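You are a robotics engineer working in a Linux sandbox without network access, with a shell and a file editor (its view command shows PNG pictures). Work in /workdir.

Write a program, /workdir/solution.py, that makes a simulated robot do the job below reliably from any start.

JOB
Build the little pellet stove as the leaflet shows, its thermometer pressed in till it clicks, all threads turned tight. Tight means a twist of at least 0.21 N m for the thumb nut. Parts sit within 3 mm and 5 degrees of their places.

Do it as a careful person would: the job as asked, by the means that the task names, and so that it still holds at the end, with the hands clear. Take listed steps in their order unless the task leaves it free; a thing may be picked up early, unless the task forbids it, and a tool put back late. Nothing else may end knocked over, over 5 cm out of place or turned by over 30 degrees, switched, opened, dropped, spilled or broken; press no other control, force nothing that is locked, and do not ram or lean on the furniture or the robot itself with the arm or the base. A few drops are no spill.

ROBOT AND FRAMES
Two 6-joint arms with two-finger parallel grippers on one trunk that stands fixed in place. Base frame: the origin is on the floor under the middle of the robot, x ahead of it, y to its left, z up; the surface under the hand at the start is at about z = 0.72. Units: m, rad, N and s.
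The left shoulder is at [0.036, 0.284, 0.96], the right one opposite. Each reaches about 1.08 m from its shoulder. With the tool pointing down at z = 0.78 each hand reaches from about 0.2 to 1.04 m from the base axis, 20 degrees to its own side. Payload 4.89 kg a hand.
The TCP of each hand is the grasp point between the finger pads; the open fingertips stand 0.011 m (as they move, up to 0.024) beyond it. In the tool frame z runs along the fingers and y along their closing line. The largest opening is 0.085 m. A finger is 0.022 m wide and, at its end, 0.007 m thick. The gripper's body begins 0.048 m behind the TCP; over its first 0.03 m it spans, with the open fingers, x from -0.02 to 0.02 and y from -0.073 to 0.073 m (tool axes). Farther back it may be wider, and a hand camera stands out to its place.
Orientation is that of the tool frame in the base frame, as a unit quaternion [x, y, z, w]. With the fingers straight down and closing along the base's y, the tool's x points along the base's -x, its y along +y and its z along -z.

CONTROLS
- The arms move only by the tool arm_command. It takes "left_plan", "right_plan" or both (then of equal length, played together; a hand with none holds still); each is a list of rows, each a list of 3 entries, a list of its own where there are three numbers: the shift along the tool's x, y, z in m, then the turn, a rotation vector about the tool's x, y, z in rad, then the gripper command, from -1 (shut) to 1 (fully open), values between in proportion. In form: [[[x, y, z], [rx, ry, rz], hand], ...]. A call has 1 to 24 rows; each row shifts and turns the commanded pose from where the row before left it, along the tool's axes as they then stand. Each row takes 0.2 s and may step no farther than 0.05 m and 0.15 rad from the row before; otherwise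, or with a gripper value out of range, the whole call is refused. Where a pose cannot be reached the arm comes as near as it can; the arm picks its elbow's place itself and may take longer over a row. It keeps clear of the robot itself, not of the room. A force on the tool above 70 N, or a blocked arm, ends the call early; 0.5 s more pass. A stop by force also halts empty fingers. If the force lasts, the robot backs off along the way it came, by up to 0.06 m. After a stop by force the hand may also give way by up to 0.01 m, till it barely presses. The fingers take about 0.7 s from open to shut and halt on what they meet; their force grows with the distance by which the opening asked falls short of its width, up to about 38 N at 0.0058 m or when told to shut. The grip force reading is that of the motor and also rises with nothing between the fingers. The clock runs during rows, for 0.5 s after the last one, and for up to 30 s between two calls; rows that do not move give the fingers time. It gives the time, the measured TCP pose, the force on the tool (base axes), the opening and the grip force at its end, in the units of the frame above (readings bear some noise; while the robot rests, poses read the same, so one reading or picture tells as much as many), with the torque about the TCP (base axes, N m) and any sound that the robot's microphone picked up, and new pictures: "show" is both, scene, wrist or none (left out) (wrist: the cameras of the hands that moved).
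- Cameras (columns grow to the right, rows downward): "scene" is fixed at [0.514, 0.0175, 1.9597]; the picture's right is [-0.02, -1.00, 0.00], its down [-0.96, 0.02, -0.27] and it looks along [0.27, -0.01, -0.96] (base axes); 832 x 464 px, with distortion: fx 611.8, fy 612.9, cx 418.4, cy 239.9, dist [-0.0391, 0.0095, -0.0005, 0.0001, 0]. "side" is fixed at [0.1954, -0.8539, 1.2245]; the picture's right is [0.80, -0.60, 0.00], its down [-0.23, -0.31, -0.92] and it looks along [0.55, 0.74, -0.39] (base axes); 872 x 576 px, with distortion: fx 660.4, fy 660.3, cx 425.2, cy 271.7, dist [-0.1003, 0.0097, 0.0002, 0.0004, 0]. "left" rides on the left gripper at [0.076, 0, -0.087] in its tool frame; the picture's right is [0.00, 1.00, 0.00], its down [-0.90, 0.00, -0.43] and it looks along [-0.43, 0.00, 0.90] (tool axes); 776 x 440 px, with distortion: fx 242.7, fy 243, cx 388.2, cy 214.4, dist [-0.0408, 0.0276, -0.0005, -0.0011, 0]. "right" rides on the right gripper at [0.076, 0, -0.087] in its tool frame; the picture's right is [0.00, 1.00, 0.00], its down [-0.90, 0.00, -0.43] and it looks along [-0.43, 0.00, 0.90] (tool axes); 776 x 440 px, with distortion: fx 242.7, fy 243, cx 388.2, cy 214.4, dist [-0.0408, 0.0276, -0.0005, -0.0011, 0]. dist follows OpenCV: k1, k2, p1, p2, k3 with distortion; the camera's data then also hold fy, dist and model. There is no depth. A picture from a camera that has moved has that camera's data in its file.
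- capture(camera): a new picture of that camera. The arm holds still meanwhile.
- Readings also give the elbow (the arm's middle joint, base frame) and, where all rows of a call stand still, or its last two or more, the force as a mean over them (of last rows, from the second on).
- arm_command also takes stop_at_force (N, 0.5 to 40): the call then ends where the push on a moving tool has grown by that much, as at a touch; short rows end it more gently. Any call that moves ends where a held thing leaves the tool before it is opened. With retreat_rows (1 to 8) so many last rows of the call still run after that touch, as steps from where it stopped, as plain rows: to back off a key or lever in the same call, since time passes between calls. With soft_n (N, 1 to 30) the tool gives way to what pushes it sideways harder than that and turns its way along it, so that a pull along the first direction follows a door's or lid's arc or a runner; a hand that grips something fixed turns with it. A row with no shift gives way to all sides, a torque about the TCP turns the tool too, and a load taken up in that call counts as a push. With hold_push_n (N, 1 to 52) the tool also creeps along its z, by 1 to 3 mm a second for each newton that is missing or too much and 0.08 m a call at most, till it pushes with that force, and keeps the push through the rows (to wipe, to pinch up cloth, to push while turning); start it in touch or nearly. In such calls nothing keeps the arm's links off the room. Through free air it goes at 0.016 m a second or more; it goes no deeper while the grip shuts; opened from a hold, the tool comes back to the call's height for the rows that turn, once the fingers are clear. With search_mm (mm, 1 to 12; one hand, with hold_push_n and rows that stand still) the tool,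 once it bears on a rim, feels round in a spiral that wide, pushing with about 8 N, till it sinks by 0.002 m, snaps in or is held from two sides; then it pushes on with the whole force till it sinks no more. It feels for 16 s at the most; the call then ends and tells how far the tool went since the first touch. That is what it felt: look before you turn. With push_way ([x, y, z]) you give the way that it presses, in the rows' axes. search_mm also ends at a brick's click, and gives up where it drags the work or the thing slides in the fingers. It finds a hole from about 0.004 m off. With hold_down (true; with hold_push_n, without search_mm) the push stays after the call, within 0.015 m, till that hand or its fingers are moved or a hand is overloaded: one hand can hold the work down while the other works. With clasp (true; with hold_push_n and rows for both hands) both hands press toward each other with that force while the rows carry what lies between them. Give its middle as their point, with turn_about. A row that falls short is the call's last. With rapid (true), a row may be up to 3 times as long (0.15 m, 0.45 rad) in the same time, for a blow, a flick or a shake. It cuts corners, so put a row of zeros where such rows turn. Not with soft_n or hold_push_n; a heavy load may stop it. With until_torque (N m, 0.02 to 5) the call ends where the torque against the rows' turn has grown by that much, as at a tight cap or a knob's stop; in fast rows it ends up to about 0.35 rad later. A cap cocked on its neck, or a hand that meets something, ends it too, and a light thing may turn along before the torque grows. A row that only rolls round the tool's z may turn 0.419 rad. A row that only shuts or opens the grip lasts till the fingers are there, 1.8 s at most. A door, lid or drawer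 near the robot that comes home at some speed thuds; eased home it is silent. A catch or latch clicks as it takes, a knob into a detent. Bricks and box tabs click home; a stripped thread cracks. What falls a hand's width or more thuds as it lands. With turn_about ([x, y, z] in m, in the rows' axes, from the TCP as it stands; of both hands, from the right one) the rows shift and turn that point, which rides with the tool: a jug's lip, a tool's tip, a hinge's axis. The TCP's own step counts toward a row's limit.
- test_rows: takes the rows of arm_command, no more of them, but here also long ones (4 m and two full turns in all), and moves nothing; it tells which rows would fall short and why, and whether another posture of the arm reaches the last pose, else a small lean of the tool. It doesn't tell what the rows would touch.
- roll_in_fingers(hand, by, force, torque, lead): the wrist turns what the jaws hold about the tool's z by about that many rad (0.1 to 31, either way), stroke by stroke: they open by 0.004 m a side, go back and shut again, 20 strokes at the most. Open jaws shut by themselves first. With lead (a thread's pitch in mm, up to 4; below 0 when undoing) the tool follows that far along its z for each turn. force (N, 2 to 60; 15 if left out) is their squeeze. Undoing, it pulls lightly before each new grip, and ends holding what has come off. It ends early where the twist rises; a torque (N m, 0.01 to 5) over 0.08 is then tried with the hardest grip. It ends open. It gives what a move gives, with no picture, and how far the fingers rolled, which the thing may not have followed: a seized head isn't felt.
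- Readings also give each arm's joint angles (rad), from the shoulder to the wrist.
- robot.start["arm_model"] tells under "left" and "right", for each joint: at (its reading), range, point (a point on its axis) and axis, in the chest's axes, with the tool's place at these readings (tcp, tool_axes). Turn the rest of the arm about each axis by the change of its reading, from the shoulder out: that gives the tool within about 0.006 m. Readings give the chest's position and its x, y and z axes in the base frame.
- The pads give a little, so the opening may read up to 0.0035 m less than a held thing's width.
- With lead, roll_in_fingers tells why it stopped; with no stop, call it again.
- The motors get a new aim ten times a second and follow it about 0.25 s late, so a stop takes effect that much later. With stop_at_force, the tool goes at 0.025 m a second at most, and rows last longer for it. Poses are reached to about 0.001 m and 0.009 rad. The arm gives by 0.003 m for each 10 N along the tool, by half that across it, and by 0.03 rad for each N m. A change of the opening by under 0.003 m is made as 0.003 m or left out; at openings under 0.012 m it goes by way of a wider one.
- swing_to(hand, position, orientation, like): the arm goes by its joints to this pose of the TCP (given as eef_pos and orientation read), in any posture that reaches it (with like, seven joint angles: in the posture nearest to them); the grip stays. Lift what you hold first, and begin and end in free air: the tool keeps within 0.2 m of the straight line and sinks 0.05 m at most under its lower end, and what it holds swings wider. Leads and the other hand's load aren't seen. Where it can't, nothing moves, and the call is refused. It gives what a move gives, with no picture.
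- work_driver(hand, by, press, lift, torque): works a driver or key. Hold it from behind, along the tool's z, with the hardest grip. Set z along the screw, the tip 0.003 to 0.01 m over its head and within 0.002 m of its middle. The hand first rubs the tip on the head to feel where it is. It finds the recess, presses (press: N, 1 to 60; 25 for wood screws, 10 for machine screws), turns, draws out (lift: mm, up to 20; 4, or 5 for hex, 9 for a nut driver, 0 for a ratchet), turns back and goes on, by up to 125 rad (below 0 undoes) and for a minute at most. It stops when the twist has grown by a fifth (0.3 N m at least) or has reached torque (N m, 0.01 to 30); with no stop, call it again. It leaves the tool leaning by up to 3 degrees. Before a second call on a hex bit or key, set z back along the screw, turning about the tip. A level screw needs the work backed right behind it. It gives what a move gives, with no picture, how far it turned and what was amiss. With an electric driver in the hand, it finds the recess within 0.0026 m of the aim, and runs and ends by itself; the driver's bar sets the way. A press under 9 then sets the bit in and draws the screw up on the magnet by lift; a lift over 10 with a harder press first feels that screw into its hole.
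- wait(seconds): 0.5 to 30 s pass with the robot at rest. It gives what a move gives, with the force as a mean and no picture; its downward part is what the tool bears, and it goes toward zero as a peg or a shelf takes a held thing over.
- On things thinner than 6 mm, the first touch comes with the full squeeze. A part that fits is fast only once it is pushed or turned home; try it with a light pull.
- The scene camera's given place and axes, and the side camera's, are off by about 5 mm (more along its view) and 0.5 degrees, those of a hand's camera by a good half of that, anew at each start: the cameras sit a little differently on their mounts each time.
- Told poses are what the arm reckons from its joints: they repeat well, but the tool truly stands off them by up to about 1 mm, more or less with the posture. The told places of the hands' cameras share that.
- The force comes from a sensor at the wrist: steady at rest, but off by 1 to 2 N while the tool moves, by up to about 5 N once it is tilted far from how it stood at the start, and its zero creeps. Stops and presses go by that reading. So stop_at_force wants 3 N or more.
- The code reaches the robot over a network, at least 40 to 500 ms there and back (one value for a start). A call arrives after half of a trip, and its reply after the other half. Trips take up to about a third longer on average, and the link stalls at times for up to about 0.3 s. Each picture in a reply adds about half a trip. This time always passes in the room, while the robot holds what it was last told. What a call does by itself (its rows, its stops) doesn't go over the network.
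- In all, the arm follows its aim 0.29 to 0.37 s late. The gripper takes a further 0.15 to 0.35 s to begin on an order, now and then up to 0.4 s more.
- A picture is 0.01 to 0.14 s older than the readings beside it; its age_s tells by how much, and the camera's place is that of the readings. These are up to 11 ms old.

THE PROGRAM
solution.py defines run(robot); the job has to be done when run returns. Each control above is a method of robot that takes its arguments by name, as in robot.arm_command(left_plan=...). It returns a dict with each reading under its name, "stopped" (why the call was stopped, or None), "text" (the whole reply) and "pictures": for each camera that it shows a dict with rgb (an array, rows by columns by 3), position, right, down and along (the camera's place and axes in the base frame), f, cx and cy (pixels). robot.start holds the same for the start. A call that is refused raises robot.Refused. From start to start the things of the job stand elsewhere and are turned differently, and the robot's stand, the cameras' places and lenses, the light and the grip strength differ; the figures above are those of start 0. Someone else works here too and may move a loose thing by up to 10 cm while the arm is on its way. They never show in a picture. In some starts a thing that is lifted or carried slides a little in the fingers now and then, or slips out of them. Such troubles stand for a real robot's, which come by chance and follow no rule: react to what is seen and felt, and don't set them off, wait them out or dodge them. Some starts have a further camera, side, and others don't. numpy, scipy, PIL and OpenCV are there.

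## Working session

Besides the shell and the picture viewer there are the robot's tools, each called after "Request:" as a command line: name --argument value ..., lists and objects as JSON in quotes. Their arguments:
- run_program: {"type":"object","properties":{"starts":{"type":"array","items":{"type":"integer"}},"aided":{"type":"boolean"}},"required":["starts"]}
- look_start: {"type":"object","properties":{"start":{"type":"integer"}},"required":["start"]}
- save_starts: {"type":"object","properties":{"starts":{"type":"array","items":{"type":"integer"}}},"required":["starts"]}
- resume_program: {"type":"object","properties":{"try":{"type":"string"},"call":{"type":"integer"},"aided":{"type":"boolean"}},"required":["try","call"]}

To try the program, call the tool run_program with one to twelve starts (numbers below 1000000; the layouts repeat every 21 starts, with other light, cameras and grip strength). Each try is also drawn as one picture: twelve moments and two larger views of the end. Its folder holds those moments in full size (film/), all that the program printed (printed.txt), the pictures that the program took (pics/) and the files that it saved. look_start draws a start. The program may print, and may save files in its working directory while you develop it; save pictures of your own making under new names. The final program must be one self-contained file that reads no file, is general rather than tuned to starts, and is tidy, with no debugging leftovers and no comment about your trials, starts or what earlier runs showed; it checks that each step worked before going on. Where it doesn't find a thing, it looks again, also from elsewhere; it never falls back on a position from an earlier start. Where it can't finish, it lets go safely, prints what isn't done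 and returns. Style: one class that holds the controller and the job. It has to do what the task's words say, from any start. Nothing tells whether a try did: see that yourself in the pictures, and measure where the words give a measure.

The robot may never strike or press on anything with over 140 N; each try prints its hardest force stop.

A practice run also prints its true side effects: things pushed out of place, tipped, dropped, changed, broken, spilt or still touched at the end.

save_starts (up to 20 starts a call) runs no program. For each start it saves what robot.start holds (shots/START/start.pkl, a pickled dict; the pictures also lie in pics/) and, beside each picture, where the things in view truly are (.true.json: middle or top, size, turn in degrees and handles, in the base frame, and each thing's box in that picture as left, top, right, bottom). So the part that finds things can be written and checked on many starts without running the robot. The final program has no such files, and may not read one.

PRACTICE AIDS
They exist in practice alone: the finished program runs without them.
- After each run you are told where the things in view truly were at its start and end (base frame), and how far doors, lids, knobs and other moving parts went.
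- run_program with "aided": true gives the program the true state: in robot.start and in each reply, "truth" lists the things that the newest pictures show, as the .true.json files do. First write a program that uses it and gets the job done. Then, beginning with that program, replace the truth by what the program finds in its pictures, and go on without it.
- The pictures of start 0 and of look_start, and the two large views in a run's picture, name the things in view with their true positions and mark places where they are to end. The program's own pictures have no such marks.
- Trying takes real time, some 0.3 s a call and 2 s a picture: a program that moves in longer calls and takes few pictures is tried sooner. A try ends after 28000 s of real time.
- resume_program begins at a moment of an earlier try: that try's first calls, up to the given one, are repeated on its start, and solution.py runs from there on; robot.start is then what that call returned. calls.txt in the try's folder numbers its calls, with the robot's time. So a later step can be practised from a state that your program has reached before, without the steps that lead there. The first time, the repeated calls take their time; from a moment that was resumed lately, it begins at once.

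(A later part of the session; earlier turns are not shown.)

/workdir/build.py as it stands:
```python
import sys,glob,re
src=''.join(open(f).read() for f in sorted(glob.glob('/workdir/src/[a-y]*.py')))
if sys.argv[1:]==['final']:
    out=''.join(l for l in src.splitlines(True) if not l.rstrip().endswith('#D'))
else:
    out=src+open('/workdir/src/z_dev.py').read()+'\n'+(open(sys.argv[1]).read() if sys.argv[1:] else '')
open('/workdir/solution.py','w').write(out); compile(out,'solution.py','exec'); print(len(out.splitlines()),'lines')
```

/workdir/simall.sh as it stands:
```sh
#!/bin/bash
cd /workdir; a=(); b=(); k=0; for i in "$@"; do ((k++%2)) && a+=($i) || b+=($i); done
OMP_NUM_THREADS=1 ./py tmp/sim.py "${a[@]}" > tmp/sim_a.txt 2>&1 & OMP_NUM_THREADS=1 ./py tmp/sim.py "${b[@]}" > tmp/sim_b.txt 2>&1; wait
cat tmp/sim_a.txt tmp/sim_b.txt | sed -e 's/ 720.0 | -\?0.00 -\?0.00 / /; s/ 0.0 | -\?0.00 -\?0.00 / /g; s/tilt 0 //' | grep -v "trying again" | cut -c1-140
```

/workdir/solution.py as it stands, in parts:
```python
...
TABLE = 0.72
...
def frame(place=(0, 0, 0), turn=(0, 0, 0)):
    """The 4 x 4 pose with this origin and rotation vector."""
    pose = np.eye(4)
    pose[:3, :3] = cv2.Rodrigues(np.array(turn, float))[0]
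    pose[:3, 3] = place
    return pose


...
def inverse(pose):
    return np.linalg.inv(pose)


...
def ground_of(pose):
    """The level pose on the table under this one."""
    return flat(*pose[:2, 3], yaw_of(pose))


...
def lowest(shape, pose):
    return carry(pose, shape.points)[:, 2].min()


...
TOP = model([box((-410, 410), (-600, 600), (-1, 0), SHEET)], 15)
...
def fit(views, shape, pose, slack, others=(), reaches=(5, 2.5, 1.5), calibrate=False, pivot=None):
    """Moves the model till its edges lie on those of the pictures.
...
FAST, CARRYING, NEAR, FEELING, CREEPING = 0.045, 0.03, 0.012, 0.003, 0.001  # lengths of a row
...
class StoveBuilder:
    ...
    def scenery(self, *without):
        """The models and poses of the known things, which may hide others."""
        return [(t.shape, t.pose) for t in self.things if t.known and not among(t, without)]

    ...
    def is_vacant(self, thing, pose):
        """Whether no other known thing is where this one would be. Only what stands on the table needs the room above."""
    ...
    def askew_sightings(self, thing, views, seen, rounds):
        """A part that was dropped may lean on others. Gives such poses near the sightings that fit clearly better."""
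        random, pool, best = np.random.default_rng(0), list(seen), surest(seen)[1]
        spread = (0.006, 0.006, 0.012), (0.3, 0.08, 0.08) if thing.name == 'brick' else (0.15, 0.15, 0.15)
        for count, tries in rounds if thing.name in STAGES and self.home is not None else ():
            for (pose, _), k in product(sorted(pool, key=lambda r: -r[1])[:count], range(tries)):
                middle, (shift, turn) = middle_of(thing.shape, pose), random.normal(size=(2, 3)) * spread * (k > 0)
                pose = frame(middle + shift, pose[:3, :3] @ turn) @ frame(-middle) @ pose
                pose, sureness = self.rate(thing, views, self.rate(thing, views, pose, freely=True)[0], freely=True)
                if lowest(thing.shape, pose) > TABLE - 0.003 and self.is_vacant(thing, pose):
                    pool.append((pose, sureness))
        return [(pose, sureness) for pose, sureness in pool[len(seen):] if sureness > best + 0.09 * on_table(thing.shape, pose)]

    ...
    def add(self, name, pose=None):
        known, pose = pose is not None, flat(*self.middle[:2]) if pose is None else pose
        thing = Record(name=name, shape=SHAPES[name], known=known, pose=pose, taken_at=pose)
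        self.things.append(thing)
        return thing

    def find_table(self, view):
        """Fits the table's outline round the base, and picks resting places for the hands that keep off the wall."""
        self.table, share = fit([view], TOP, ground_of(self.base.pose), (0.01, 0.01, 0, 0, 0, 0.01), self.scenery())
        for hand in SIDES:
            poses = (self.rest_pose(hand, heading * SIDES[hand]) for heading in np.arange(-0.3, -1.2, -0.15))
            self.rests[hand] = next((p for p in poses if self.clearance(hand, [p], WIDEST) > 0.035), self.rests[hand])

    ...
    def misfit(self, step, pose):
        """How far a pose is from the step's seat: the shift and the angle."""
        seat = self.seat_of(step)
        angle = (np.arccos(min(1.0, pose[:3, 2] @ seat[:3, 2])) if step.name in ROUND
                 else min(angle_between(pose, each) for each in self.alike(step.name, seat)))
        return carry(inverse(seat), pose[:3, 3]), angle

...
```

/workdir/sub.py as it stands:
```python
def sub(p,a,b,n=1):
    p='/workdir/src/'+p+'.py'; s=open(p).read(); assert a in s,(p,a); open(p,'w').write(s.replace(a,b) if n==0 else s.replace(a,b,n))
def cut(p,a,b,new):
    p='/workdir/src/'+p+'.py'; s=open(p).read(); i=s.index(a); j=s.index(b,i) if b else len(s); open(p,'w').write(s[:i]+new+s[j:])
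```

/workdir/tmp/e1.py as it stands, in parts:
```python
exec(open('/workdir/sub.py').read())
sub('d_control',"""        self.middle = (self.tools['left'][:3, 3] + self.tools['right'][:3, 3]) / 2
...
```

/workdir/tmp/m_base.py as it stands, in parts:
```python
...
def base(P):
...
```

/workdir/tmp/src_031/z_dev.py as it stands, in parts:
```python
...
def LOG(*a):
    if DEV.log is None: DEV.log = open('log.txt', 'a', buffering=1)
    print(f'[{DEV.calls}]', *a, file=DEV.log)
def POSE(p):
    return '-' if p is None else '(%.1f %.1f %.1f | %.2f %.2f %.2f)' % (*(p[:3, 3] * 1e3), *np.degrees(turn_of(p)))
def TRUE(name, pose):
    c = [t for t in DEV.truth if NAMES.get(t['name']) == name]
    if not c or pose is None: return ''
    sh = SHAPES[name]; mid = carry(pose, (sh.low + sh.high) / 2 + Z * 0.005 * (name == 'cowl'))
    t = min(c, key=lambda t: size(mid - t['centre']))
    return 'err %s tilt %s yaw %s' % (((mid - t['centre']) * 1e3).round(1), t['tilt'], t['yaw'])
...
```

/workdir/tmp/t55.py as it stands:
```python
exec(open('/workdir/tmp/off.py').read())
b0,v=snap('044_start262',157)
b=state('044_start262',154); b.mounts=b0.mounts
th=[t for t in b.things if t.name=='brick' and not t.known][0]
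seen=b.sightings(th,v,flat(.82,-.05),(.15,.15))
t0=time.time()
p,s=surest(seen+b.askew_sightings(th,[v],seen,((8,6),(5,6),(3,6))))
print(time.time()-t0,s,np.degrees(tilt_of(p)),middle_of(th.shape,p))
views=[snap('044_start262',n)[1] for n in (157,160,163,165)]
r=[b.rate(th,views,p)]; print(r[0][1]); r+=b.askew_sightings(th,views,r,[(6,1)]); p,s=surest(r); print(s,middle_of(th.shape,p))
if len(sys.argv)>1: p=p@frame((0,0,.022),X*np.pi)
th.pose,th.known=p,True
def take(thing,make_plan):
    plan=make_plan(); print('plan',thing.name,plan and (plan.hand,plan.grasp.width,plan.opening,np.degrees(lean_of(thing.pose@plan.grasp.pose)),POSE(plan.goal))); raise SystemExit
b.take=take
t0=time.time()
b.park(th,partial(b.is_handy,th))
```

```bash
cd /workdir; python3 - <<'EOF'
exec(open('/workdir/sub.py').read())
sub('e_find',"""                if lowest(thing.shape, pose) > TABLE - 0.003 and self.is_vacant(thing, pose):
                    pool.append((pose, sureness))
""","""                if thing.name == 'brick' and pose[2, 2] < 0:  # it is the same either way up
                    pose = pose @ frame(Z * thing.shape.high[2], X * np.pi)
                if lowest(thing.shape, pose) > TABLE - 0.003 and self.is_vacant(thing, pose):
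                    pool.append((pose, sureness))
""")
EOF
timeout 200 ./py tmp/t55.py; timeout 200 ./simall.sh 2 13 | tail -12; python3 build.py final; cat > tmp/names.py <<'EOF'
import ast,builtins,symtable
src=open('/workdir/solution.py').read(); top=symtable.symtable(src,'s','exec')
glob={s.get_name() for s in top.get_symbols() if s.is_assigned() or s.is_imported() or s.is_namespace()}
used=set()
def walk(t):
    for s in t.get_symbols():
        if s.is_referenced() and (s.is_global() or t is top):
            used.add(s.get_name())
            if s.get_name() not in glob and not hasattr(builtins,s.get_name()): print('undefined',s.get_name(),t.get_name())
        if t.get_type()=='function' and s.is_local() and not s.is_referenced() and not s.is_parameter() and s.get_name()!='_' and not any(s.get_name() in c.get_identifiers() for c in t.get_children()): print('unused local',s.get_name(),t.get_name())
    for c in t.get_children(): walk(c)
walk(top); print('unused globals',glob-used)
tree=ast.parse(src); attrs={n.attr for n in ast.walk(tree) if isinstance(n,ast.Attribute)}
for c in tree.body:
    if isinstance(c,ast.ClassDef): print(c.name,'unused methods',[f.name for f in c.body if isinstance(f,ast.FunctionDef) and f.name not in attrs])
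EOF
python3 tmp/names.py; nproc
```

```text
12.85215425491333 0.6894171944870436 54.944541328609084 [ 0.828 -0.096  0.772]
0.6169308845348261
0.6169308845348261 [ 0.829 -0.096  0.772]
plan brick ('right', 0.05, np.float64(0.060000000000000005), np.float64(64.31716238901066), '(647.8 -212.9 720.0 | -0.00 -0.00 -170.53)')
     work place 0.25 (-36.6 5.1 -8.74) (-36.6 5.1 -8.74) -0.06 ['brick']
     park brick (643.5 -80.0 159.00) lean 0
     park grate (863.5 -440.0 90.00) lean 0
     park hood (1003.5 400.0 -52.00) lean 23
     park nut (923.5 500.0 165.00) lean 30
The stove is built.
   rows 2491 base (-30.7 4.5 -8.48) 26s
layout 2
     work place 0.09 (-36.3 -18.8 0.77) (-36.3 -18.8 0.77) -0.06 ['brick']
     park brick (573.5 20.0 91.00) lean 0
The stove is built.
   rows 2232 base (-32.5 -16.6 0.90) 13s
2180 lines
unused local shape rests
unused local keep facing_edges
unused local moved misses
unused local lift look_across
unused local roll look_across
unused local levels sightings
unused local best askew_sightings
unused local share find_table
unused local crowding pickings
unused local side pickings
unused local arm plan
unused local rim probe
unused local angle check_seat
unused local touch nudge_guard
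unused globals {'FEELING', 'run'}
StoveBuilder unused methods ['__init__']
2
```

```bash
cd /workdir; grep -n "FEELING" src/*.py | cut -c1-160; sed -n 1,42p src/g_seat.py; sed -n 72,284p src/g_seat.py
```

```text
src/d_control.py:3:FAST, CARRYING, NEAR, FEELING, CREEPING = 0.045, 0.03, 0.012, 0.003, 0.001  # lengths of a row
    # ------------------------------------------------------------ the steps

    def host_of(self, step):
        """What the step's part goes on: the stove as far as it is built, or the thermometer's stand."""
        return self.named('stand')[0] if step.on == 'stand' else self.base

    def seat_of(self, step):
        return self.host_of(step).pose @ step.place

    def over_seat(self, step, height):
        """The tool's pose that has the load this high over its seat."""
        return self.seat_of(step) @ frame(Z * height) @ self.turn @ inverse(self.in_hand)

    def misfit(self, step, pose):
        """How far a pose is from the step's seat: the shift and the angle."""
        seat = self.seat_of(step)
        angle = (np.arccos(min(1.0, pose[:3, 2] @ seat[:3, 2])) if step.name in ROUND
                 else min(angle_between(pose, each) for each in self.alike(step.name, seat)))
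        return carry(inverse(seat), pose[:3, 3]), angle

    def goals_of(self, step):
        """The poses in which the step's part may be let go. On the hood, the thermometer's dial is to face the front."""
        seat = shifted(self.seat_of(step), Z * step.drop)
        return [seat] if (step.name, step.on) == ('thermometer', 'hood') else self.alike(step.name, seat)

    def measure(self, step, views):
        """Brings the host's pose up to date by the very part that the step's part sits on. Tells how well that shows."""
        host = self.host_of(step)
        shape, pose = SHAPES[step.on], host.pose @ PLACES[step.on]
        others = self.scenery(host) + [(SHAPES[s.name], self.seat_of(s)) for s in self.done if s.name != step.on]
        if max(visible_edges(view, shape, pose, others).part for view in views) < 0.1:
            return 1.0
        fit_from = partial(fit, views, shape, slack=(0.001, 0.001, 0, 0, 0, 0.005 * (step.on not in ROUND)), others=others)
        found, share = fit_from(pose)
        if step.on == 'base':  # the edges of its thin walls are easily taken for each other
            rival = surest(fit_from(found @ frame(X * shift), reaches=(2.5, 1.5, 1.5)) for shift in (0.002, -0.002))
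            found, share = rival if rival[1] > share + 0.07 else (found, share)
        LOG('  parent', step.on, round(share, 2), POSE(inverse(pose) @ found)) #D
        if share > 0.35:
            host.pose = found @ inverse(PLACES[step.on])
        return share

            if step.name in BULKY and not overlap(*(footprint(t.shape, [t.pose], 0) for t in (thing, self.base))) and (
                    plan := make_plan(thing)):
                self.measure(step, [self.find_base([plan.hand])])
            if plan := self.take(thing, partial(make_plan, thing)):
                self.errand = errand(thing.pose)
                self.turn = frame(turn=Z * yaw_of(inverse(self.seat_of(step)) @ plan.goal))
                self.lift(LIFT if on_table(thing.shape, thing.pose) or has_fallen(thing.pose) else step.above)
                return thing
            (self.park if step.on == 'stand' else self.make_handy)(thing, is_handy)
        raise RuntimeError(f'the {step.name} can not be brought to its place')

    def height_over(self, step):
        return self.misfit(step, self.load.pose)[0][2]

    def lower(self, step, force):
        """Lowers the load till it is in place or bears with this force."""
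        beyond = -step.drop if step.drop else 0.003 + 0.0003 * force - step.short
        self.move(shifted(self.tool, -Z * (self.height_over(step) + beyond)), 0.0015, stop_at_force=force)
        LOG('  lowered', 'F', self.force, 'M', self.moment, self.misfit(step, self.load.pose)[0] * 1e3) #D

    def push_down(self, force, **options):
        self.stand(hold_push_n=force, push_way=(-Z @ self.tool[:3, :3]).tolist(), **options)

    def approach(self, step):
        """Carries the load over its seat, following the host if it has been moved."""
        for _ in range(3):
            seat = self.seat_of(step)
            self.travel(self.over_seat(step, step.above))
            view = self.look()
            self.check_hold(view)
            if step.name in BULKY or (self.measure(step, [view]) > 0.2 and apart(seat, self.seat_of(step)) < 0.003):
                return
            if not self.find_near(self.host_of(step), view):
                break
        raise RuntimeError(f'the {step.on} does not show where it should be')

    def feel(self, *shifts):
        """After these shifts, gives a function that tells how the force and the moment about a point over the load change."""
        self.nudge(*shifts)
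        force, moment = self.force, self.moment
        lever = self.tool[:3, 3] - (*self.load.pose[:2, 3], self.tool[2, 3] + SENSOR_BACK)
        return lambda: (self.force - force, self.moment - moment + np.cross(lever, self.force - force))

    def probe(self, step, depth, offsets):
        """Feels the load down by this depth, a millimetre at a time. Where it bears on a rim, it tries the next offset (mm)."""
        untried = list(np.array(offsets) @ self.seat_of(step)[:3, :2].T)
        self.nudge()
        here, level = np.zeros(3), self.height_over(step) - depth
        change = self.feel(-Z * 2 * MM)
        for _ in range(100):
            force, moment = change()
            away = np.cross(moment, Z) / max(0.1, size(moment))
            LOG('    probe', here, self.misfit(step, self.load.pose)[0] * 1e3, force, np.cross(Z, moment)) #D
            if force[2] < 1.5 and size(moment) < 0.1:
                if self.height_over(step) < level:
                    return
                self.nudge(-Z * MM)
            elif force @ away < -0.3 - max(0, force[2]) / 2:
                self.nudge(-0.6 * MM * away - 0.4 * MM * Z * (self.height_over(step) > level))
            elif untried:
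                rim = unit(np.cross(Z, moment) - force * (1, 1, 0) * (self.tool[2, 3] + SENSOR_BACK - self.load.pose[2, 3]))
                there = untried.pop(np.argmin([size(o) + 0.5 * size(o - here) + 0.8 * (o - here) @ rim for o in untried]))
                self.nudge(Z * (1.5 + 0.3 * force[2].clip(1, 8)) * MM, (there - here) * MM)
                here = there
            else:
                return

    def slot_in(self, step):
        """Leads a plate into its slot by one corner, so that only one measure at a time has to be felt out."""
        def slanted(end):
            corner = frame(Y * end * self.load.shape.high[1])
            over = frame((0, -0.005 * end, step.depth + 0.007)) @ corner @ frame(turn=X * -SLANT * end) @ inverse(corner)
            return self.seat_of(step) @ over @ self.turn

        def ease(end):
            tool = slanted(end) @ inverse(self.in_hand)
            arm = posture(self.hand, tool)
            gap = self.clearance(self.hand, [tool], self.width, without=[self.load])
            return arm.elbow + 100 * min(0.005, gap) + 3 * end * carry(inverse(self.seat_of(step)), tool[:3, 3])[1] if arm else -9

        end = max((1, -1), key=ease)
        self.settle(slanted(end))
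        self.probe(step, 0.012, [(side * x, 0) for x in (0.7, 1.4, 2.1, 2.8, 3.5, 4.2) for side in (1, -1)])
        way, change = self.seat_of(step)[:3, 1] * end, self.feel()
        for _ in range(10):
            self.nudge(way * MM)
            LOG('    slide', self.misfit(step, self.load.pose)[0] * 1e3, *change()) #D
            if change()[1] @ np.cross(Z, way) > 0.25:
                break
        self.nudge(way * -0.7 * MM)
        self.move(shifted(self.tool, -0.007 * self.load.pose[:3, 2]), CREEPING, stop_at_force=5)
        LOG('    sunk', self.misfit(step, self.load.pose)[0] * 1e3, *change()) #D
        corner = carry(self.load.pose, Y * end * self.turn[1, 1] * self.load.shape.high[1])
        self.move(frame(corner, self.seat_of(step)[:3, 0] * SLANT * end) @ frame(-corner) @ self.tool, CREEPING, stop_at_force=5)
        LOG('    levelled', self.misfit(step, self.load.pose)[0] * 1e3, *change()) #D

    def rub_in(self, step):
        """Lets the load bear lightly and rubs it to and fro, lane by lane, till it has sunk past its rims."""
        along, aside = self.seat_of(step)[:3, :2].T * MM
        change = self.feel()
        for lane in (0, 0, 1, -2, 3, -4, 5, -6, 3):
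            while change()[0][2] < 2.5:
                if self.height_over(step) < step.narrows:
                    return
                self.nudge(-Z * MM)
                LOG('    probe', np.array([0, lane, 0]), self.misfit(step, self.load.pose)[0] * 1e3, change()[0], np.cross(Z, change()[1])) #D
            self.nudge(aside * lane, *[along] * 3, *[-along] * 6, *[along] * 3)
            LOG('  rubbed', lane, self.misfit(step, self.load.pose)[0] * 1e3, *change()) #D

    def set_snug(self, step):
        """Slides the load over to the side that it is to rest against."""
        way, change = self.seat_of(step)[:3, :3] @ step.snug, self.feel()
        for _ in range(4):
            self.nudge(way * MM)
            LOG('    snug', self.misfit(step, self.load.pose)[0] * 1e3, *change()) #D
            if change()[1] @ np.cross(Z, way) > 0.07:
                break

    def insert(self, step):
        """Brings the load to its seat by sight and into it by feel."""
        for attempts_left in (2, 1, 0):
            self.move(self.over_seat(step, step.depth + 0.008), 0.005, stop_at_force=6)
            view = self.look()
            self.check_hold(view)
            if step.name not in BULKY:
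                self.measure(step, [view])
            self.settle(self.over_seat(step, step.depth + 0.006) @ self.in_hand)
            offsets = [offset for offset in product(range(-3, 4), repeat=2) if 0 < size(offset) <= 3.2]
            if step.name == 'guard':
                self.slot_in(step)
            elif step.name == 'hood':
                self.probe(step, 0.0095, offsets)
                self.rub_in(step)
            elif step.name not in ROUND:
                self.probe(step, self.height_over(step) - step.narrows, offsets)
            if step.snug.any() and self.height_over(step) < step.depth - 0.002:
                self.move(shifted(self.tool, Z * min(0, step.short + 0.002 - self.height_over(step))), 0.0015, stop_at_force=4)
                self.set_snug(step)
            for force in step.pushes:
                self.lower(step, force)
                if step.name in ROUND and self.height_over(step) > max(step.depth - 0.003, step.short + 0.002):
                    self.push_down(10, search_mm=3)
                    LOG('  searched', 'F', self.force, self.misfit(step, self.load.pose)[0] * 1e3) #D
                if self.height_over(step) < step.short + 0.002:
                    break
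            self.check_hold(self.look(), enough=0.5)
            shift, angle = self.misfit(step, self.load.pose)
            LOG('  before release', shift * 1e3, round(np.degrees(angle), 1)) #D
            height = max(step.short + (0.002 if step.drop else 0.003), 0 if attempts_left else step.depth - 0.004)
            play = 2 if step.name in PUSH_FITS else 1
            if size(shift[:2]) < 0.0045 * play and shift[2] < height and angle < 0.07 * play:
                return
            self.move(shifted(self.tool, Z * (step.depth + 0.008 - shift[2])), 0.003)
        raise RuntimeError(f'the {step.name} does not go into its place')

    def screw_down(self, step, nut):
        """Turns the nut down its stud till it is tight."""
        if not self.load and not self.take(nut, lambda: self.plan(nut, [nut.pose], most_lean=0.0, above=0.0)):
            raise RuntimeError('the nut is out of reach on its stud')
        self.load = None
        for _ in range(5):
            self.note(self.robot.roll_in_fingers(hand=self.hand, by=31, force=15, torque=NUT_TORQUE, lead=NUT_PITCH))
            nut.pose = self.tool @ self.in_hand
            LOG('  rolled', self.reply['fingers rolled'], self.misfit(step, nut.pose)[0] * 1e3) #D
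            tight = 'rose to the torque' in self.reply['text']
            if tight or self.misfit(step, nut.pose)[0][2] < -0.004:
                break
        self.release(self.held_width + RELEASE)
        self.back_off()
        nut.pose, nut.known = self.seat_of(step), tight
        if not tight:
            raise RuntimeError('the nut does not come tight on the hood')

    def press_home(self, step, thing):
        """Presses a push fit in with the fingertips, ever harder, till it clicks or is down."""
        opening, top = PUSH_FITS[step.name], carry(self.seat_of(step), Z * thing.shape.high[2])
        poses = (frame(top + Z * 0.025, Z * heading) @ frame(turn=Y * lean) @ DOWN @ frame((0.011 * (lean > 0), 0, -fingertip(opening)))
                 for lean in np.arange(5) * 0.15 for heading in np.arange(12) * np.pi / 6)
        start = self.bring_fingertips(poses, opening)
        self.move(shifted(start, Z * -0.025), 0.0015, stop_at_force=4)
        for force in (15, 25, 35, 44, 52):
            self.push_down(force, rows=8)
            height = self.tool[2, 3] - start[2, 3] + 0.025
            LOG('  pressed', force, round(height * 1e3, 1), self.force, [l for l in self.reply['text'].splitlines() if 'heard' in l]) #D
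            if home := any(sound in self.reply['text'] for sound in ('snap', 'click')) or (height < 0.001 and force > 20):
                break
        self.move(shifted(self.tool, Z * 0.03), 0.005)
        self.back_off()
        self.set_fingers(WIDEST)
        thing.pose, thing.known = self.seat_of(step), home
        if not home:
            raise RuntimeError(f'the {step.name} does not go home')

    def check_seat(self, thing, step):
        """Looks from two sides whether the part sits in its place. If so, it counts as part of the stove from now on."""
        views = [self.look()]
        views += self.look_across(self.tool)
        self.measure(step, views)
        seat, others, turns = self.seat_of(step), self.scenery(thing), step.name not in ROUND
        start = min(self.alike(step.name, seat), key=partial(angle_between, thing.pose))
        sway = 0.04 if step.name in PLATE_PLACES else 0.002
        _, in_place = fit(views, thing.shape, start, (0.0007, 0.0007, 0.0003, 0.002, sway, 0.005 * turns), others, (4, 2, 1.5))
        pose, share = fit(views, thing.shape, start, (0.004, 0.004, 0.005, 0.08, 0.08, 0.04 * turns), others, (14, 8, 4, 2.5, 1.5))
        shift, angle = self.misfit(step, pose)
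        LOG('  seat', step.name, round(in_place, 2), round(share, 2), shift * 1e3, round(np.degrees(angle), 1), TRUE(step.name, pose)) #D
        astray = step.name not in PUSH_FITS and share > in_place + 0.1 and (size(shift[:2]) > 0.0035 or shift[2] > 0.003)
        if astray or max(in_place, share) < 0.35:
            thing.pose, thing.known = pose, share > 0.4
            raise RuntimeError(f'the {step.name} does not sit right')
        self.things = [t for t in self.things if t is not thing]
        self.done.append(step)
        self.base.shape = model(self.base.shape.solids + [moved(s, step.place[:3, 3]) for s in thing.shape.solids], 5)
```

```bash
cd /workdir; python3 - <<'EOF'
exec(open('/workdir/sub.py').read())
sub('d_control',"FAST, CARRYING, NEAR, FEELING, CREEPING = 0.045, 0.03, 0.012, 0.003, 0.001","FAST, CARRYING, NEAR, CREEPING = 0.045, 0.03, 0.012, 0.001")
sub('e_find',"""        self.table, share = fit([view], TOP, ground_of(self.base.pose), (0.01, 0.01, 0, 0, 0, 0.01), self.scenery())
        LOG('table', POSE(inverse(self.base.pose) @ self.table), round(share, 2)) #D
""","""        self.table, _ = fit([view], TOP, ground_of(self.base.pose), (0.01, 0.01, 0, 0, 0, 0.01), self.scenery())
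        LOG('table', POSE(inverse(self.base.pose) @ self.table)) #D
""")
sub('g_seat',"""        shift, angle = self.misfit(step, pose)
        LOG('  seat', step.name, round(in_place, 2), round(share, 2), shift * 1e3, round(np.degrees(angle), 1), TRUE(step.name, pose)) #D
""","""        shift, _ = self.misfit(step, pose)
        LOG('  seat', step.name, round(in_place, 2), round(share, 2), shift * 1e3, round(np.degrees(_), 1), TRUE(step.name, pose)) #D
""")
EOF
python3 build.py final; python3 tmp/names.py | grep -v "unused local"; cp solution.py final_047.py; cp -r src src_047
```

```text
2180 lines
unused globals {'run'}
StoveBuilder unused methods ['__init__']
```

Request:
run_program --starts '[275,277,283,284,286,287,288,289,290,293]' --aided false

```text
start 275: the program ran to its end; ended at 2164 s after 878 calls; force stops 0; side effects: none; picture: runs/047_start275/film.png
truly, at the start (base frame, m): fire brick middle [0.638, 0.029, 0.731], turned 1.0 degrees; fire brick middle [0.691, -0.143, 0.731], turned -79.0 degrees; fire brick middle [0.596, -0.303, 0.731], turned -158.0 degrees; fire brick middle [0.765, -0.355, 0.731], turned -99.0 degrees; flame guard middle [0.915, -0.276, 0.752], turned -99.0 degrees; stove front middle [0.967, -0.284, 0.775], turned -99.0 degrees; fire grate middle [0.751, -0.505, 0.738], turned -111.0 degrees; stove hood middle [1.03, 0.426, 0.786], turned 1.0 degrees; chimney pipe middle [0.566, 0.344, 0.77], turned 148.0 degrees; rain cowl middle [0.52, 0.493, 0.742], turned 73.0 degrees; pellet hopper middle [0.613, 0.474, 0.748], turned -7.0 degrees; hopper lid middle [0.725, 0.33, 0.734], turned 155.0 degrees; thumb nut middle [0.81, 0.33, 0.727], turned 71.0 degrees; thumb nut middle [0.737, 0.405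, 0.727], turned -136.0 degrees; stove thermometer middle [0.712, 0.563, 0.738], turned 60.0 degrees; thermometer block middle [0.707, 0.25, 0.736], turned -90.0 degrees
truly, at the end (base frame, m): fire brick middle [0.765, 0.003, 0.761], turned 90.0 degrees; fire brick middle [0.764, 0.157, 0.761], turned -90.0 degrees; fire brick middle [0.764, 0.107, 0.761], turned -90.0 degrees; fire brick middle [0.765, 0.056, 0.761], turned -90.0 degrees; flame guard middle [0.861, 0.081, 0.776], turned 90.0 degrees; stove front middle [0.651, 0.081, 0.8], turned -90.0 degrees; fire grate middle [0.901, 0.081, 0.768], turned 90.0 degrees; stove hood middle [0.805, 0.081, 0.816], turned -90.0 degrees; chimney pipe middle [0.712, 0.081, 0.9], turned 133.0 degrees; rain cowl middle [0.711, 0.081, 0.961], turned 9.0 degrees; pellet hopper middle [0.902, 0.081, 0.866], turned 113.0 degrees; hopper lid middle [0.902, 0.081, 0.902], turned -87.0 degrees; thumb nut middle [0.801, 0.22, 0.812], turned 52.0 degrees; thumb nut middle [0.802, -0.06, 0.812], turned 167.0 degrees; stove thermometer middle [0.773, 0.035, 0.852], turned -90.0 degrees
the cowl slipped out of the fingers; trying again
The stove is built.

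start 277: the program ran to its end; ended at 1465 s after 570 calls; force stops 0; side effects: none; picture: runs/047_start277/film.png
truly, at the start (base frame, m): fire brick middle [0.817, -0.173, 0.731], turned -90.0 degrees; fire brick middle [0.757, -0.265, 0.731], turned 92.0 degrees; fire brick middle [0.817, -0.333, 0.731], turned -90.0 degrees; fire brick middle [0.794, -0.42, 0.731], turned -91.0 degrees; flame guard middle [0.961, -0.26, 0.752], turned -110.0 degrees; stove front middle [1.01, -0.278, 0.775], turned -110.0 degrees; fire grate middle [0.782, -0.544, 0.738], turned -137.0 degrees; stove hood middle [0.964, 0.365, 0.786], turned -90.0 degrees; chimney pipe middle [0.847, 0.571, 0.77], turned -154.0 degrees; rain cowl middle [0.751, 0.463, 0.742], turned 141.0 degrees; pellet hopper middle [0.672, 0.208, 0.748], turned -6.0 degrees; hopper lid middle [0.723, 0.312, 0.734], turned -86.0 degrees; thumb nut middle [0.617, 0.319, 0.727], turned -44.0 degrees; thumb nut middle [0.677, 0.389, 0.727], turned 129.0 degrees; stove thermometer middle [0.695, 0.062, 0.738], turned -117.0 degrees; thermometer block middle [0.757, 0.2, 0.736], turned -90.0 degrees
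truly, at the end (base frame, m): fire brick middle [0.814, -0.046, 0.761], turned -90.0 degrees; fire brick middle [0.814, 0.006, 0.761], turned 90.0 degrees; fire brick middle [0.815, 0.057, 0.761], turned -90.0 degrees; fire brick middle [0.816, 0.108, 0.761], turned 90.0 degrees; flame guard middle [0.911, 0.029, 0.776], turned -90.0 degrees; stove front middle [0.701, 0.031, 0.8], turned -90.0 degrees; fire grate middle [0.952, 0.03, 0.768], turned 90.0 degrees; stove hood middle [0.856, 0.03, 0.816], turned -90.0 degrees; chimney pipe middle [0.763, 0.03, 0.9], turned 100.0 degrees; rain cowl middle [0.762, 0.03, 0.961], turned 95.0 degrees; pellet hopper middle [0.953, 0.029, 0.866], turned 143.0 degrees; hopper lid middle [0.954, 0.029, 0.902], turned 48.0 degrees; thumb nut middle [0.851, -0.109, 0.812], turned -74.0 degrees; thumb nut middle [0.852, 0.171, 0.812], turned 43.0 degrees; stove thermometer middle [0.824, -0.016, 0.853], turned -88.0 degrees
The stove is built.

start 283: the program ran to its end; ended at 2330 s after 964 calls; force stops 0; side effects: none; picture: runs/047_start283/film.png
truly, at the start (base frame, m): fire brick middle [0.803, -0.233, 0.731], turned -89.0 degrees; fire brick middle [0.667, -0.443, 0.731], turned -172.0 degrees; fire brick middle [0.812, -0.31, 0.731], turned -87.0 degrees; fire brick middle [0.821, -0.42, 0.731], turned -88.0 degrees; flame guard middle [0.978, -0.254, 0.752], turned -107.0 degrees; stove front middle [1.028, -0.27, 0.775], turned -107.0 degrees; fire grate middle [0.799, -0.535, 0.738], turned -40.0 degrees; stove hood middle [1.043, 0.384, 0.786], turned -95.0 degrees; chimney pipe middle [0.715, 0.525, 0.77], turned 16.0 degrees; rain cowl middle [0.822, 0.575, 0.742], turned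 -70.0 degrees; pellet hopper middle [0.596, 0.082, 0.748], turned 57.0 degrees; hopper lid middle [0.782, 0.316, 0.734], turned 110.0 degrees; thumb nut middle [0.592, 0.249, 0.727], turned -134.0 degrees; thumb nut middle [0.808, 0.501, 0.727], turned -154.0 degrees; stove thermometer middle [0.666, -0.021, 0.738], turned -7.0 degrees; thermometer block middle [0.757, 0.2, 0.736], turned -90.0 degrees
truly, at the end (base frame, m): fire brick middle [0.823, -0.046, 0.761], turned -90.0 degrees; fire brick middle [0.823, 0.108, 0.761], turned 90.0 degrees; fire brick middle [0.822, 0.007, 0.761], turned -90.0 degrees; fire brick middle [0.822, 0.057, 0.761], turned -90.0 degrees; flame guard middle [0.92, 0.031, 0.776], turned -90.0 degrees; stove front middle [0.709, 0.031, 0.8], turned -90.0 degrees; fire grate middle [0.959, 0.03, 0.768], turned 90.0 degrees; stove hood middle [0.863, 0.032, 0.816], turned -90.0 degrees; chimney pipe middle [0.77, 0.032, 0.9], turned -74.0 degrees; rain cowl middle [0.77, 0.031, 0.961], turned -176.0 degrees; pellet hopper middle [0.962, 0.032, 0.866], turned 57.0 degrees; hopper lid middle [0.962, 0.031, 0.902], turned 94.0 degrees; thumb nut middle [0.86, 0.171, 0.812], turned 175.0 degrees; thumb nut middle [0.858, -0.109, 0.812], turned 99.0 degrees; stove thermometer middle [0.831, -0.014, 0.853], turned -89.0 degrees
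the front does not sit right; trying again
The stove is built.

start 284: the program ran to its end; ended at 1927 s after 656 calls; force stops 0; side effects: none; picture: runs/047_start284/film.png
truly, at the start (base frame, m): fire brick middle [0.657, 0.082, 0.731], turned -9.0 degrees; fire brick middle [0.819, -0.241, 0.731], turned -94.0 degrees; fire brick middle [0.626, -0.152, 0.731], turned 143.0 degrees; fire brick middle [0.779, -0.332, 0.731], turned -97.0 degrees; flame guard middle [0.987, -0.28, 0.752], turned -97.0 degrees; stove front middle [1.039, -0.286, 0.775], turned -97.0 degrees; fire grate middle [0.803, -0.476, 0.738], turned -107.0 degrees; stove hood middle [1.066, 0.422, 0.786], turned -95.0 degrees; chimney pipe middle [0.79, 0.53, 0.77], turned 40.0 degrees; rain cowl middle [0.622, 0.491, 0.742], turned 154.0 degrees; pellet hopper middle [0.603, 0.295, 0.748], turned -75.0 degrees; hopper lid middle [0.811, 0.355, 0.734], turned 76.0 degrees; thumb nut middle [0.819, 0.277, 0.727], turned 148.0 degrees; thumb nut middle [0.86, 0.627, 0.727], turned -28.0 degrees; stove thermometer middle [0.708, 0.369, 0.738], turned 115.0 degrees; thermometer block middle [0.757, 0.25, 0.736], turned -90.0 degrees
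truly, at the end (base frame, m): fire brick middle [0.819, 0.154, 0.761], turned 87.0 degrees; fire brick middle [0.811, 0.001, 0.761], turned -93.0 degrees; fire brick middle [0.816, 0.104, 0.761], turned 87.0 degrees; fire brick middle [0.814, 0.054, 0.761], turned -93.0 degrees; flame guard middle [0.912, 0.073, 0.776], turned -93.0 degrees; stove front middle [0.703, 0.082, 0.8], turned -93.0 degrees; fire grate middle [0.953, 0.07, 0.768], turned -93.0 degrees; stove hood middle [0.856, 0.075, 0.816], turned -93.0 degrees; chimney pipe middle [0.763, 0.08, 0.9], turned -32.0 degrees; rain cowl middle [0.763, 0.079, 0.961], turned 124.0 degrees; pellet hopper middle [0.953, 0.07, 0.866], turned -93.0 degrees; hopper lid middle [0.954, 0.07, 0.902], turned -151.0 degrees; thumb nut middle [0.859, 0.215, 0.812], turned 106.0 degrees; thumb nut middle [0.845, -0.064, 0.812], turned 30.0 degrees; stove thermometer middle [0.823, 0.03, 0.852], turned -90.0 degrees
the grate slipped out of the fingers; trying again
The stove is built.

start 286: the program ran to its end; ended at 1950 s after 706 calls; force stops 1, the hardest at 70 N; side effects: none; picture: runs/047_start286/film.png
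truly, at the start (base frame, m): fire brick middle [0.655, -0.064, 0.731], turned 159.0 degrees; fire brick middle [0.803, -0.205, 0.731], turned -94.0 degrees; fire brick middle [0.809, -0.279, 0.731], turned -88.0 degrees; fire brick middle [0.801, -0.376, 0.731], turned -89.0 degrees; flame guard middle [0.956, -0.267, 0.752], turned -71.0 degrees; stove front middle [1.006, -0.25, 0.775], turned -71.0 degrees; fire grate middle [0.865, -0.498, 0.738], turned 60.0 degrees; stove hood middle [0.989, 0.416, 0.786], turned -172.0 degrees; chimney pipe middle [0.614, 0.44, 0.77], turned 65.0 degrees; rain cowl middle [0.712, 0.606, 0.742], turned -54.0 degrees; pellet hopper middle [0.688, 0.342, 0.748], turned -81.0 degrees; hopper lid middle [0.663, 0.233, 0.734], turned -143.0 degrees; thumb nut middle [0.777, 0.337, 0.727], turned 129.0 degrees; thumb nut middle [0.975, 0.615, 0.727], turned 135.0 degrees; stove thermometer middle [0.648, 0.108, 0.738], turned 115.0 degrees; thermometer block middle [0.757, 0.25, 0.736], turned -90.0 degrees
truly, at the end (base frame, m): fire brick middle [0.829, 0.168, 0.761], turned 82.0 degrees; fire brick middle [0.821, 0.118, 0.761], turned -98.0 degrees; fire brick middle [0.815, 0.067, 0.761], turned -98.0 degrees; fire brick middle [0.807, 0.016, 0.761], turned -98.0 degrees; flame guard middle [0.914, 0.078, 0.776], turned 82.0 degrees; stove front middle [0.705, 0.107, 0.8], turned -98.0 degrees; fire grate middle [0.953, 0.074, 0.768], turned 82.0 degrees; stove hood middle [0.858, 0.086, 0.816], turned -98.0 degrees; chimney pipe middle [0.766, 0.1, 0.9], turned -176.0 degrees; rain cowl middle [0.766, 0.1, 0.961], turned -152.0 degrees; pellet hopper middle [0.954, 0.073, 0.866], turned -103.0 degrees; hopper lid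 middle [0.955, 0.072, 0.902], turned -151.0 degrees; thumb nut middle [0.874, 0.226, 0.812], turned 69.0 degrees; thumb nut middle [0.835, -0.052, 0.812], turned 54.0 degrees; stove thermometer middle [0.821, 0.045, 0.852], turned -96.0 degrees
the brick slipped out of the fingers; trying again
the chimney slipped out of the fingers; trying again
the chimney slipped out of the fingers; trying again
the chimney does not go into its place; trying again
The stove is built.

start 287: the program ran to its end; ended at 2374 s after 833 calls; force stops 0; side effects: none; picture: runs/047_start287/film.png
truly, at the start (base frame, m): fire brick middle [0.666, -0.073, 0.731], turned 172.0 degrees; fire brick middle [0.828, -0.139, 0.731], turned -79.0 degrees; fire brick middle [0.71, -0.252, 0.731], turned -95.0 degrees; fire brick middle [0.689, -0.4, 0.731], turned 92.0 degrees; flame guard middle [0.954, -0.281, 0.752], turned -89.0 degrees; stove front middle [1.007, -0.28, 0.775], turned -89.0 degrees; fire grate middle [0.884, -0.433, 0.738], turned -169.0 degrees; stove hood middle [0.952, 0.404, 0.786], turned -90.0 degrees; chimney pipe middle [0.728, 0.512, 0.77], turned 85.0 degrees; rain cowl middle [0.758, 0.388, 0.742], turned 40.0 degrees; pellet hopper middle [1.053, 0.63, 0.748], turned -79.0 degrees; hopper lid middle [0.621, 0.261, 0.734], turned -60.0 degrees; thumb nut middle [0.659, 0.437, 0.727], turned 6.0 degrees; thumb nut middle [0.71, 0.608, 0.727], turned -131.0 degrees; stove thermometer middle [0.722, 0.311, 0.738], turned 93.0 degrees; thermometer block middle [0.757, 0.25, 0.736], turned -90.0 degrees
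truly, at the end (base frame, m): fire brick middle [0.818, 0.15, 0.761], turned 88.0 degrees; fire brick middle [0.815, 0.048, 0.761], turned -91.0 degrees; fire brick middle [0.813, -0.004, 0.761], turned -92.0 degrees; fire brick middle [0.817, 0.1, 0.761], turned -92.0 degrees; flame guard middle [0.912, 0.071, 0.776], turned -92.0 degrees; stove front middle [0.702, 0.077, 0.8], turned -92.0 degrees; fire grate middle [0.953, 0.07, 0.768], turned -91.0 degrees; stove hood middle [0.856, 0.072, 0.816], turned -92.0 degrees; chimney pipe middle [0.722, 0.473, 0.77], turned 71.0 degrees; rain cowl middle [0.758, 0.388, 0.742], turned 40.0 degrees; pellet hopper middle [1.053, 0.63, 0.748], turned -79.0 degrees; hopper lid middle [0.621, 0.261, 0.734], turned -60.0 degrees; thumb nut middle [0.856, 0.212, 0.812], turned -69.0 degrees; thumb nut middle [0.849, -0.068, 0.812], turned 119.0 degrees; stove thermometer middle [0.824, 0.026, 0.852], turned -91.0 degrees
the brick slipped out of the fingers; trying again
the front does not sit right; trying again
the hopper is out of reach; trying again
the hopper is out of reach; trying again
the hopper is out of reach; trying again
the hopper is out of reach; trying again
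the hopper is out of reach; trying again
the hopper is out of reach; trying again
the hopper is out of reach; trying again
Stopped because the hopper is out of reach. Not done: hopper, lid, chimney, cowl.

start 288: the program ran to its end; ended at 2235 s after 922 calls; force stops 0; side effects: none; picture: runs/047_start288/film.png
truly, at the start (base frame, m): fire brick middle [0.83, -0.075, 0.731], turned -96.0 degrees; fire brick middle [0.834, -0.161, 0.731], turned -87.0 degrees; fire brick middle [0.867, -0.233, 0.731], turned -90.0 degrees; fire brick middle [0.672, -0.336, 0.731], turned 17.0 degrees; flame guard middle [1.018, -0.194, 0.752], turned -71.0 degrees; stove front middle [1.068, -0.177, 0.775], turned -71.0 degrees; fire grate middle [0.877, -0.358, 0.738], turned 19.0 degrees; stove hood middle [1.132, 0.51, 0.786], turned -177.0 degrees; chimney pipe middle [0.848, 0.519, 0.77], turned 108.0 degrees; rain cowl middle [0.663, 0.561, 0.742], turned 118.0 degrees; pellet hopper middle [0.613, 0.326, 0.748], turned 71.0 degrees; hopper lid middle [0.736, 0.388, 0.734], turned -118.0 degrees; thumb nut middle [0.697, 0.172, 0.727], turned -67.0 degrees; thumb nut middle [0.885, 0.618, 0.727], turned 54.0 degrees; stove thermometer middle [0.904, 0.387, 0.738], turned -107.0 degrees; thermometer block middle [0.807, 0.3, 0.736], turned -90.0 degrees
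truly, at the end (base frame, m): fire brick middle [0.88, 0.2, 0.761], turned -105.0 degrees; fire brick middle [0.867, 0.151, 0.761], turned 75.0 degrees; fire brick middle [0.854, 0.102, 0.761], turned -105.0 degrees; fire brick middle [0.841, 0.053, 0.761], turned 75.0 degrees; flame guard middle [0.953, 0.101, 0.776], turned 75.0 degrees; stove front middle [0.752, 0.155, 0.8], turned -105.0 degrees; fire grate middle [0.993, 0.091, 0.768], turned -105.0 degrees; stove hood middle [0.9, 0.116, 0.816], turned -105.0 degrees; chimney pipe middle [0.81, 0.14, 0.9], turned 78.0 degrees; rain cowl middle [0.81, 0.14, 0.961], turned 74.0 degrees; pellet hopper middle [0.995, 0.091, 0.866], turned -154.0 degrees; hopper lid middle [0.996, 0.091, 0.902], turned -148.0 degrees; thumb nut middle [0.932, 0.251, 0.812], turned -106.0 degrees; thumb nut middle [0.86, -0.019, 0.813], turned 89.0 degrees; stove thermometer middle [0.858, 0.079, 0.853], turned -104.0 degrees
the guard does not go into its place; trying again
The stove is built.

start 289: the program ran to its end; ended at 1791 s after 655 calls; force stops 0; side effects: none; picture: runs/047_start289/film.png
truly, at the start (base frame, m): fire brick middle [0.637, -0.016, 0.731], turned 28.0 degrees; fire brick middle [0.756, -0.157, 0.731], turned -85.0 degrees; fire brick middle [0.835, -0.266, 0.731], turned -75.0 degrees; fire brick middle [0.572, -0.27, 0.731], turned 18.0 degrees; flame guard middle [0.979, -0.214, 0.752], turned -88.0 degrees; stove front middle [1.031, -0.213, 0.775], turned -88.0 degrees; fire grate middle [0.956, -0.399, 0.738], turned 36.0 degrees; stove hood middle [0.956, 0.427, 0.786], turned -91.0 degrees; chimney pipe middle [0.619, 0.568, 0.77], turned -36.0 degrees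; rain cowl middle [0.671, 0.276, 0.742], turned 14.0 degrees; pellet hopper middle [0.918, 0.635, 0.748], turned 153.0 degrees; hopper lid middle [0.767, 0.367, 0.734], turned -92.0 degrees; thumb nut middle [0.607, 0.153, 0.727], turned -138.0 degrees; thumb nut middle [0.759, 0.535, 0.727], turned 115.0 degrees; stove thermometer middle [0.669, 0.203, 0.738], turned -19.0 degrees; thermometer block middle [0.757, 0.25, 0.736], turned -90.0 degrees
truly, at the end (base frame, m): fire brick middle [0.82, 0.002, 0.761], turned 88.0 degrees; fire brick middle [0.825, 0.106, 0.761], turned -92.0 degrees; fire brick middle [0.822, 0.054, 0.761], turned -93.0 degrees; fire brick middle [0.826, 0.156, 0.761], turned 88.0 degrees; flame guard middle [0.92, 0.074, 0.776], turned -93.0 degrees; stove front middle [0.71, 0.084, 0.8], turned -92.0 degrees; fire grate middle [0.962, 0.074, 0.768], turned 88.0 degrees; stove hood middle [0.864, 0.076, 0.816], turned -92.0 degrees; chimney pipe middle [0.771, 0.081, 0.9], turned -115.0 degrees; rain cowl middle [0.771, 0.082, 0.962], turned -6.0 degrees; pellet hopper middle [0.962, 0.072, 0.866], turned 61.0 degrees; hopper lid middle [0.962, 0.072, 0.902], turned 40.0 degrees; thumb nut middle [0.866, 0.217, 0.812], turned -172.0 degrees; thumb nut middle [0.854, -0.063, 0.812], turned 23.0 degrees; stove thermometer middle [0.831, 0.032, 0.852], turned -91.0 degrees
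The stove is built.

start 290: the program ran to its end; ended at 1864 s after 611 calls; force stops 0; side effects: none; picture: runs/047_start290/film.png
truly, at the start (base frame, m): fire brick middle [0.696, -0.161, 0.731], turned -94.0 degrees; fire brick middle [0.452, -0.28, 0.731], turned 26.0 degrees; fire brick middle [0.681, -0.275, 0.731], turned -94.0 degrees; fire brick middle [0.677, -0.372, 0.731], turned -90.0 degrees; flame guard middle [0.834, -0.203, 0.752], turned -96.0 degrees; stove front middle [0.886, -0.208, 0.775], turned -96.0 degrees; fire grate middle [0.635, -0.46, 0.738], turned 161.0 degrees; stove hood middle [0.935, 0.448, 0.786], turned 73.0 degrees; chimney pipe middle [0.433, 0.326, 0.77], turned -80.0 degrees; rain cowl middle [0.633, 0.619, 0.742], turned -41.0 degrees; pellet hopper middle [0.405, 0.225, 0.748], turned -67.0 degrees; hopper lid middle [0.542, 0.394, 0.734], turned -158.0 degrees; thumb nut middle [0.557, 0.211, 0.727], turned 2.0 degrees; thumb nut middle [0.726, 0.574, 0.727], turned -80.0 degrees; stove thermometer middle [0.529, 0.511, 0.738], turned 134.0 degrees; thermometer block middle [0.607, 0.25, 0.736], turned -90.0 degrees
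truly, at the end (base frame, m): fire brick middle [0.697, 0.055, 0.761], turned -90.0 degrees; fire brick middle [0.697, 0.003, 0.761], turned 90.0 degrees; fire brick middle [0.698, 0.107, 0.761], turned -90.0 degrees; fire brick middle [0.698, 0.157, 0.761], turned -90.0 degrees; flame guard middle [0.795, 0.079, 0.776], turned 90.0 degrees; stove front middle [0.584, 0.079, 0.8], turned -90.0 degrees; fire grate middle [0.837, 0.08, 0.768], turned -90.0 degrees; stove hood middle [0.739, 0.079, 0.816], turned -90.0 degrees; chimney pipe middle [0.646, 0.08, 0.9], turned -93.0 degrees; rain cowl middle [0.647, 0.08, 0.962], turned 123.0 degrees; pellet hopper middle [0.836, 0.08, 0.866], turned -68.0 degrees; hopper lid middle [0.837, 0.08, 0.902], turned 172.0 degrees; thumb nut middle [0.735, 0.22, 0.812], turned -54.0 degrees; thumb nut middle [0.735, -0.06, 0.812], turned -169.0 degrees; stove thermometer middle [0.707, 0.034, 0.852], turned -87.0 degrees
the brick slipped out of the fingers; trying again
the cowl slipped out of the fingers; trying again
The stove is built.

start 293: the program ran to its end; ended at 2383 s after 870 calls; force stops 0; side effects: none; picture: runs/047_start293/film.png
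truly, at the start (base frame, m): fire brick middle [0.643, 0.126, 0.731], turned -38.0 degrees; fire brick middle [0.722, -0.089, 0.731], turned 90.0 degrees; fire brick middle [0.819, -0.222, 0.731], turned -98.0 degrees; fire brick middle [0.748, -0.417, 0.731], turned 17.0 degrees; flame guard middle [0.968, -0.211, 0.752], turned -85.0 degrees; stove front middle [1.02, -0.206, 0.775], turned -85.0 degrees; fire grate middle [0.894, -0.35, 0.738], turned -80.0 degrees; stove hood middle [1.028, 0.524, 0.786], turned -66.0 degrees; chimney pipe middle [0.61, 0.303, 0.77], turned 93.0 degrees; rain cowl middle [0.681, 0.382, 0.742], turned -136.0 degrees; pellet hopper middle [0.643, 0.503, 0.748], turned 64.0 degrees; hopper lid middle [0.774, 0.365, 0.734], turned -92.0 degrees; thumb nut middle [0.703, 0.248, 0.727], turned 154.0 degrees; thumb nut middle [0.776, 0.692, 0.727], turned -40.0 degrees; stove thermometer middle [0.791, 0.461, 0.738], turned -5.0 degrees; thermometer block middle [0.757, 0.3, 0.736], turned -90.0 degrees
truly, at the end (base frame, m): fire brick middle [0.821, 0.168, 0.761], turned -98.0 degrees; fire brick middle [0.827, 0.218, 0.761], turned 82.0 degrees; fire brick middle [0.805, 0.066, 0.761], turned -98.0 degrees; fire brick middle [0.813, 0.117, 0.761], turned -98.0 degrees; flame guard middle [0.913, 0.129, 0.776], turned -98.0 degrees; stove front middle [0.704, 0.157, 0.8], turned -98.0 degrees; fire grate middle [0.953, 0.123, 0.768], turned -98.0 degrees; stove hood middle [0.856, 0.136, 0.816], turned -98.0 degrees; chimney pipe middle [0.764, 0.149, 0.9], turned 85.0 degrees; rain cowl middle [0.763, 0.149, 0.961], turned -158.0 degrees; pellet hopper middle [0.952, 0.123, 0.866], turned -179.0 degrees; hopper lid middle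 [0.951, 0.123, 0.902], turned 5.0 degrees; thumb nut middle [0.873, 0.275, 0.812], turned 94.0 degrees; thumb nut middle [0.834, -0.002, 0.812], turned -107.0 degrees; stove thermometer middle [0.818, 0.095, 0.852], turned -95.0 degrees
the hopper does not go into its place; trying again
The stove is built.
```

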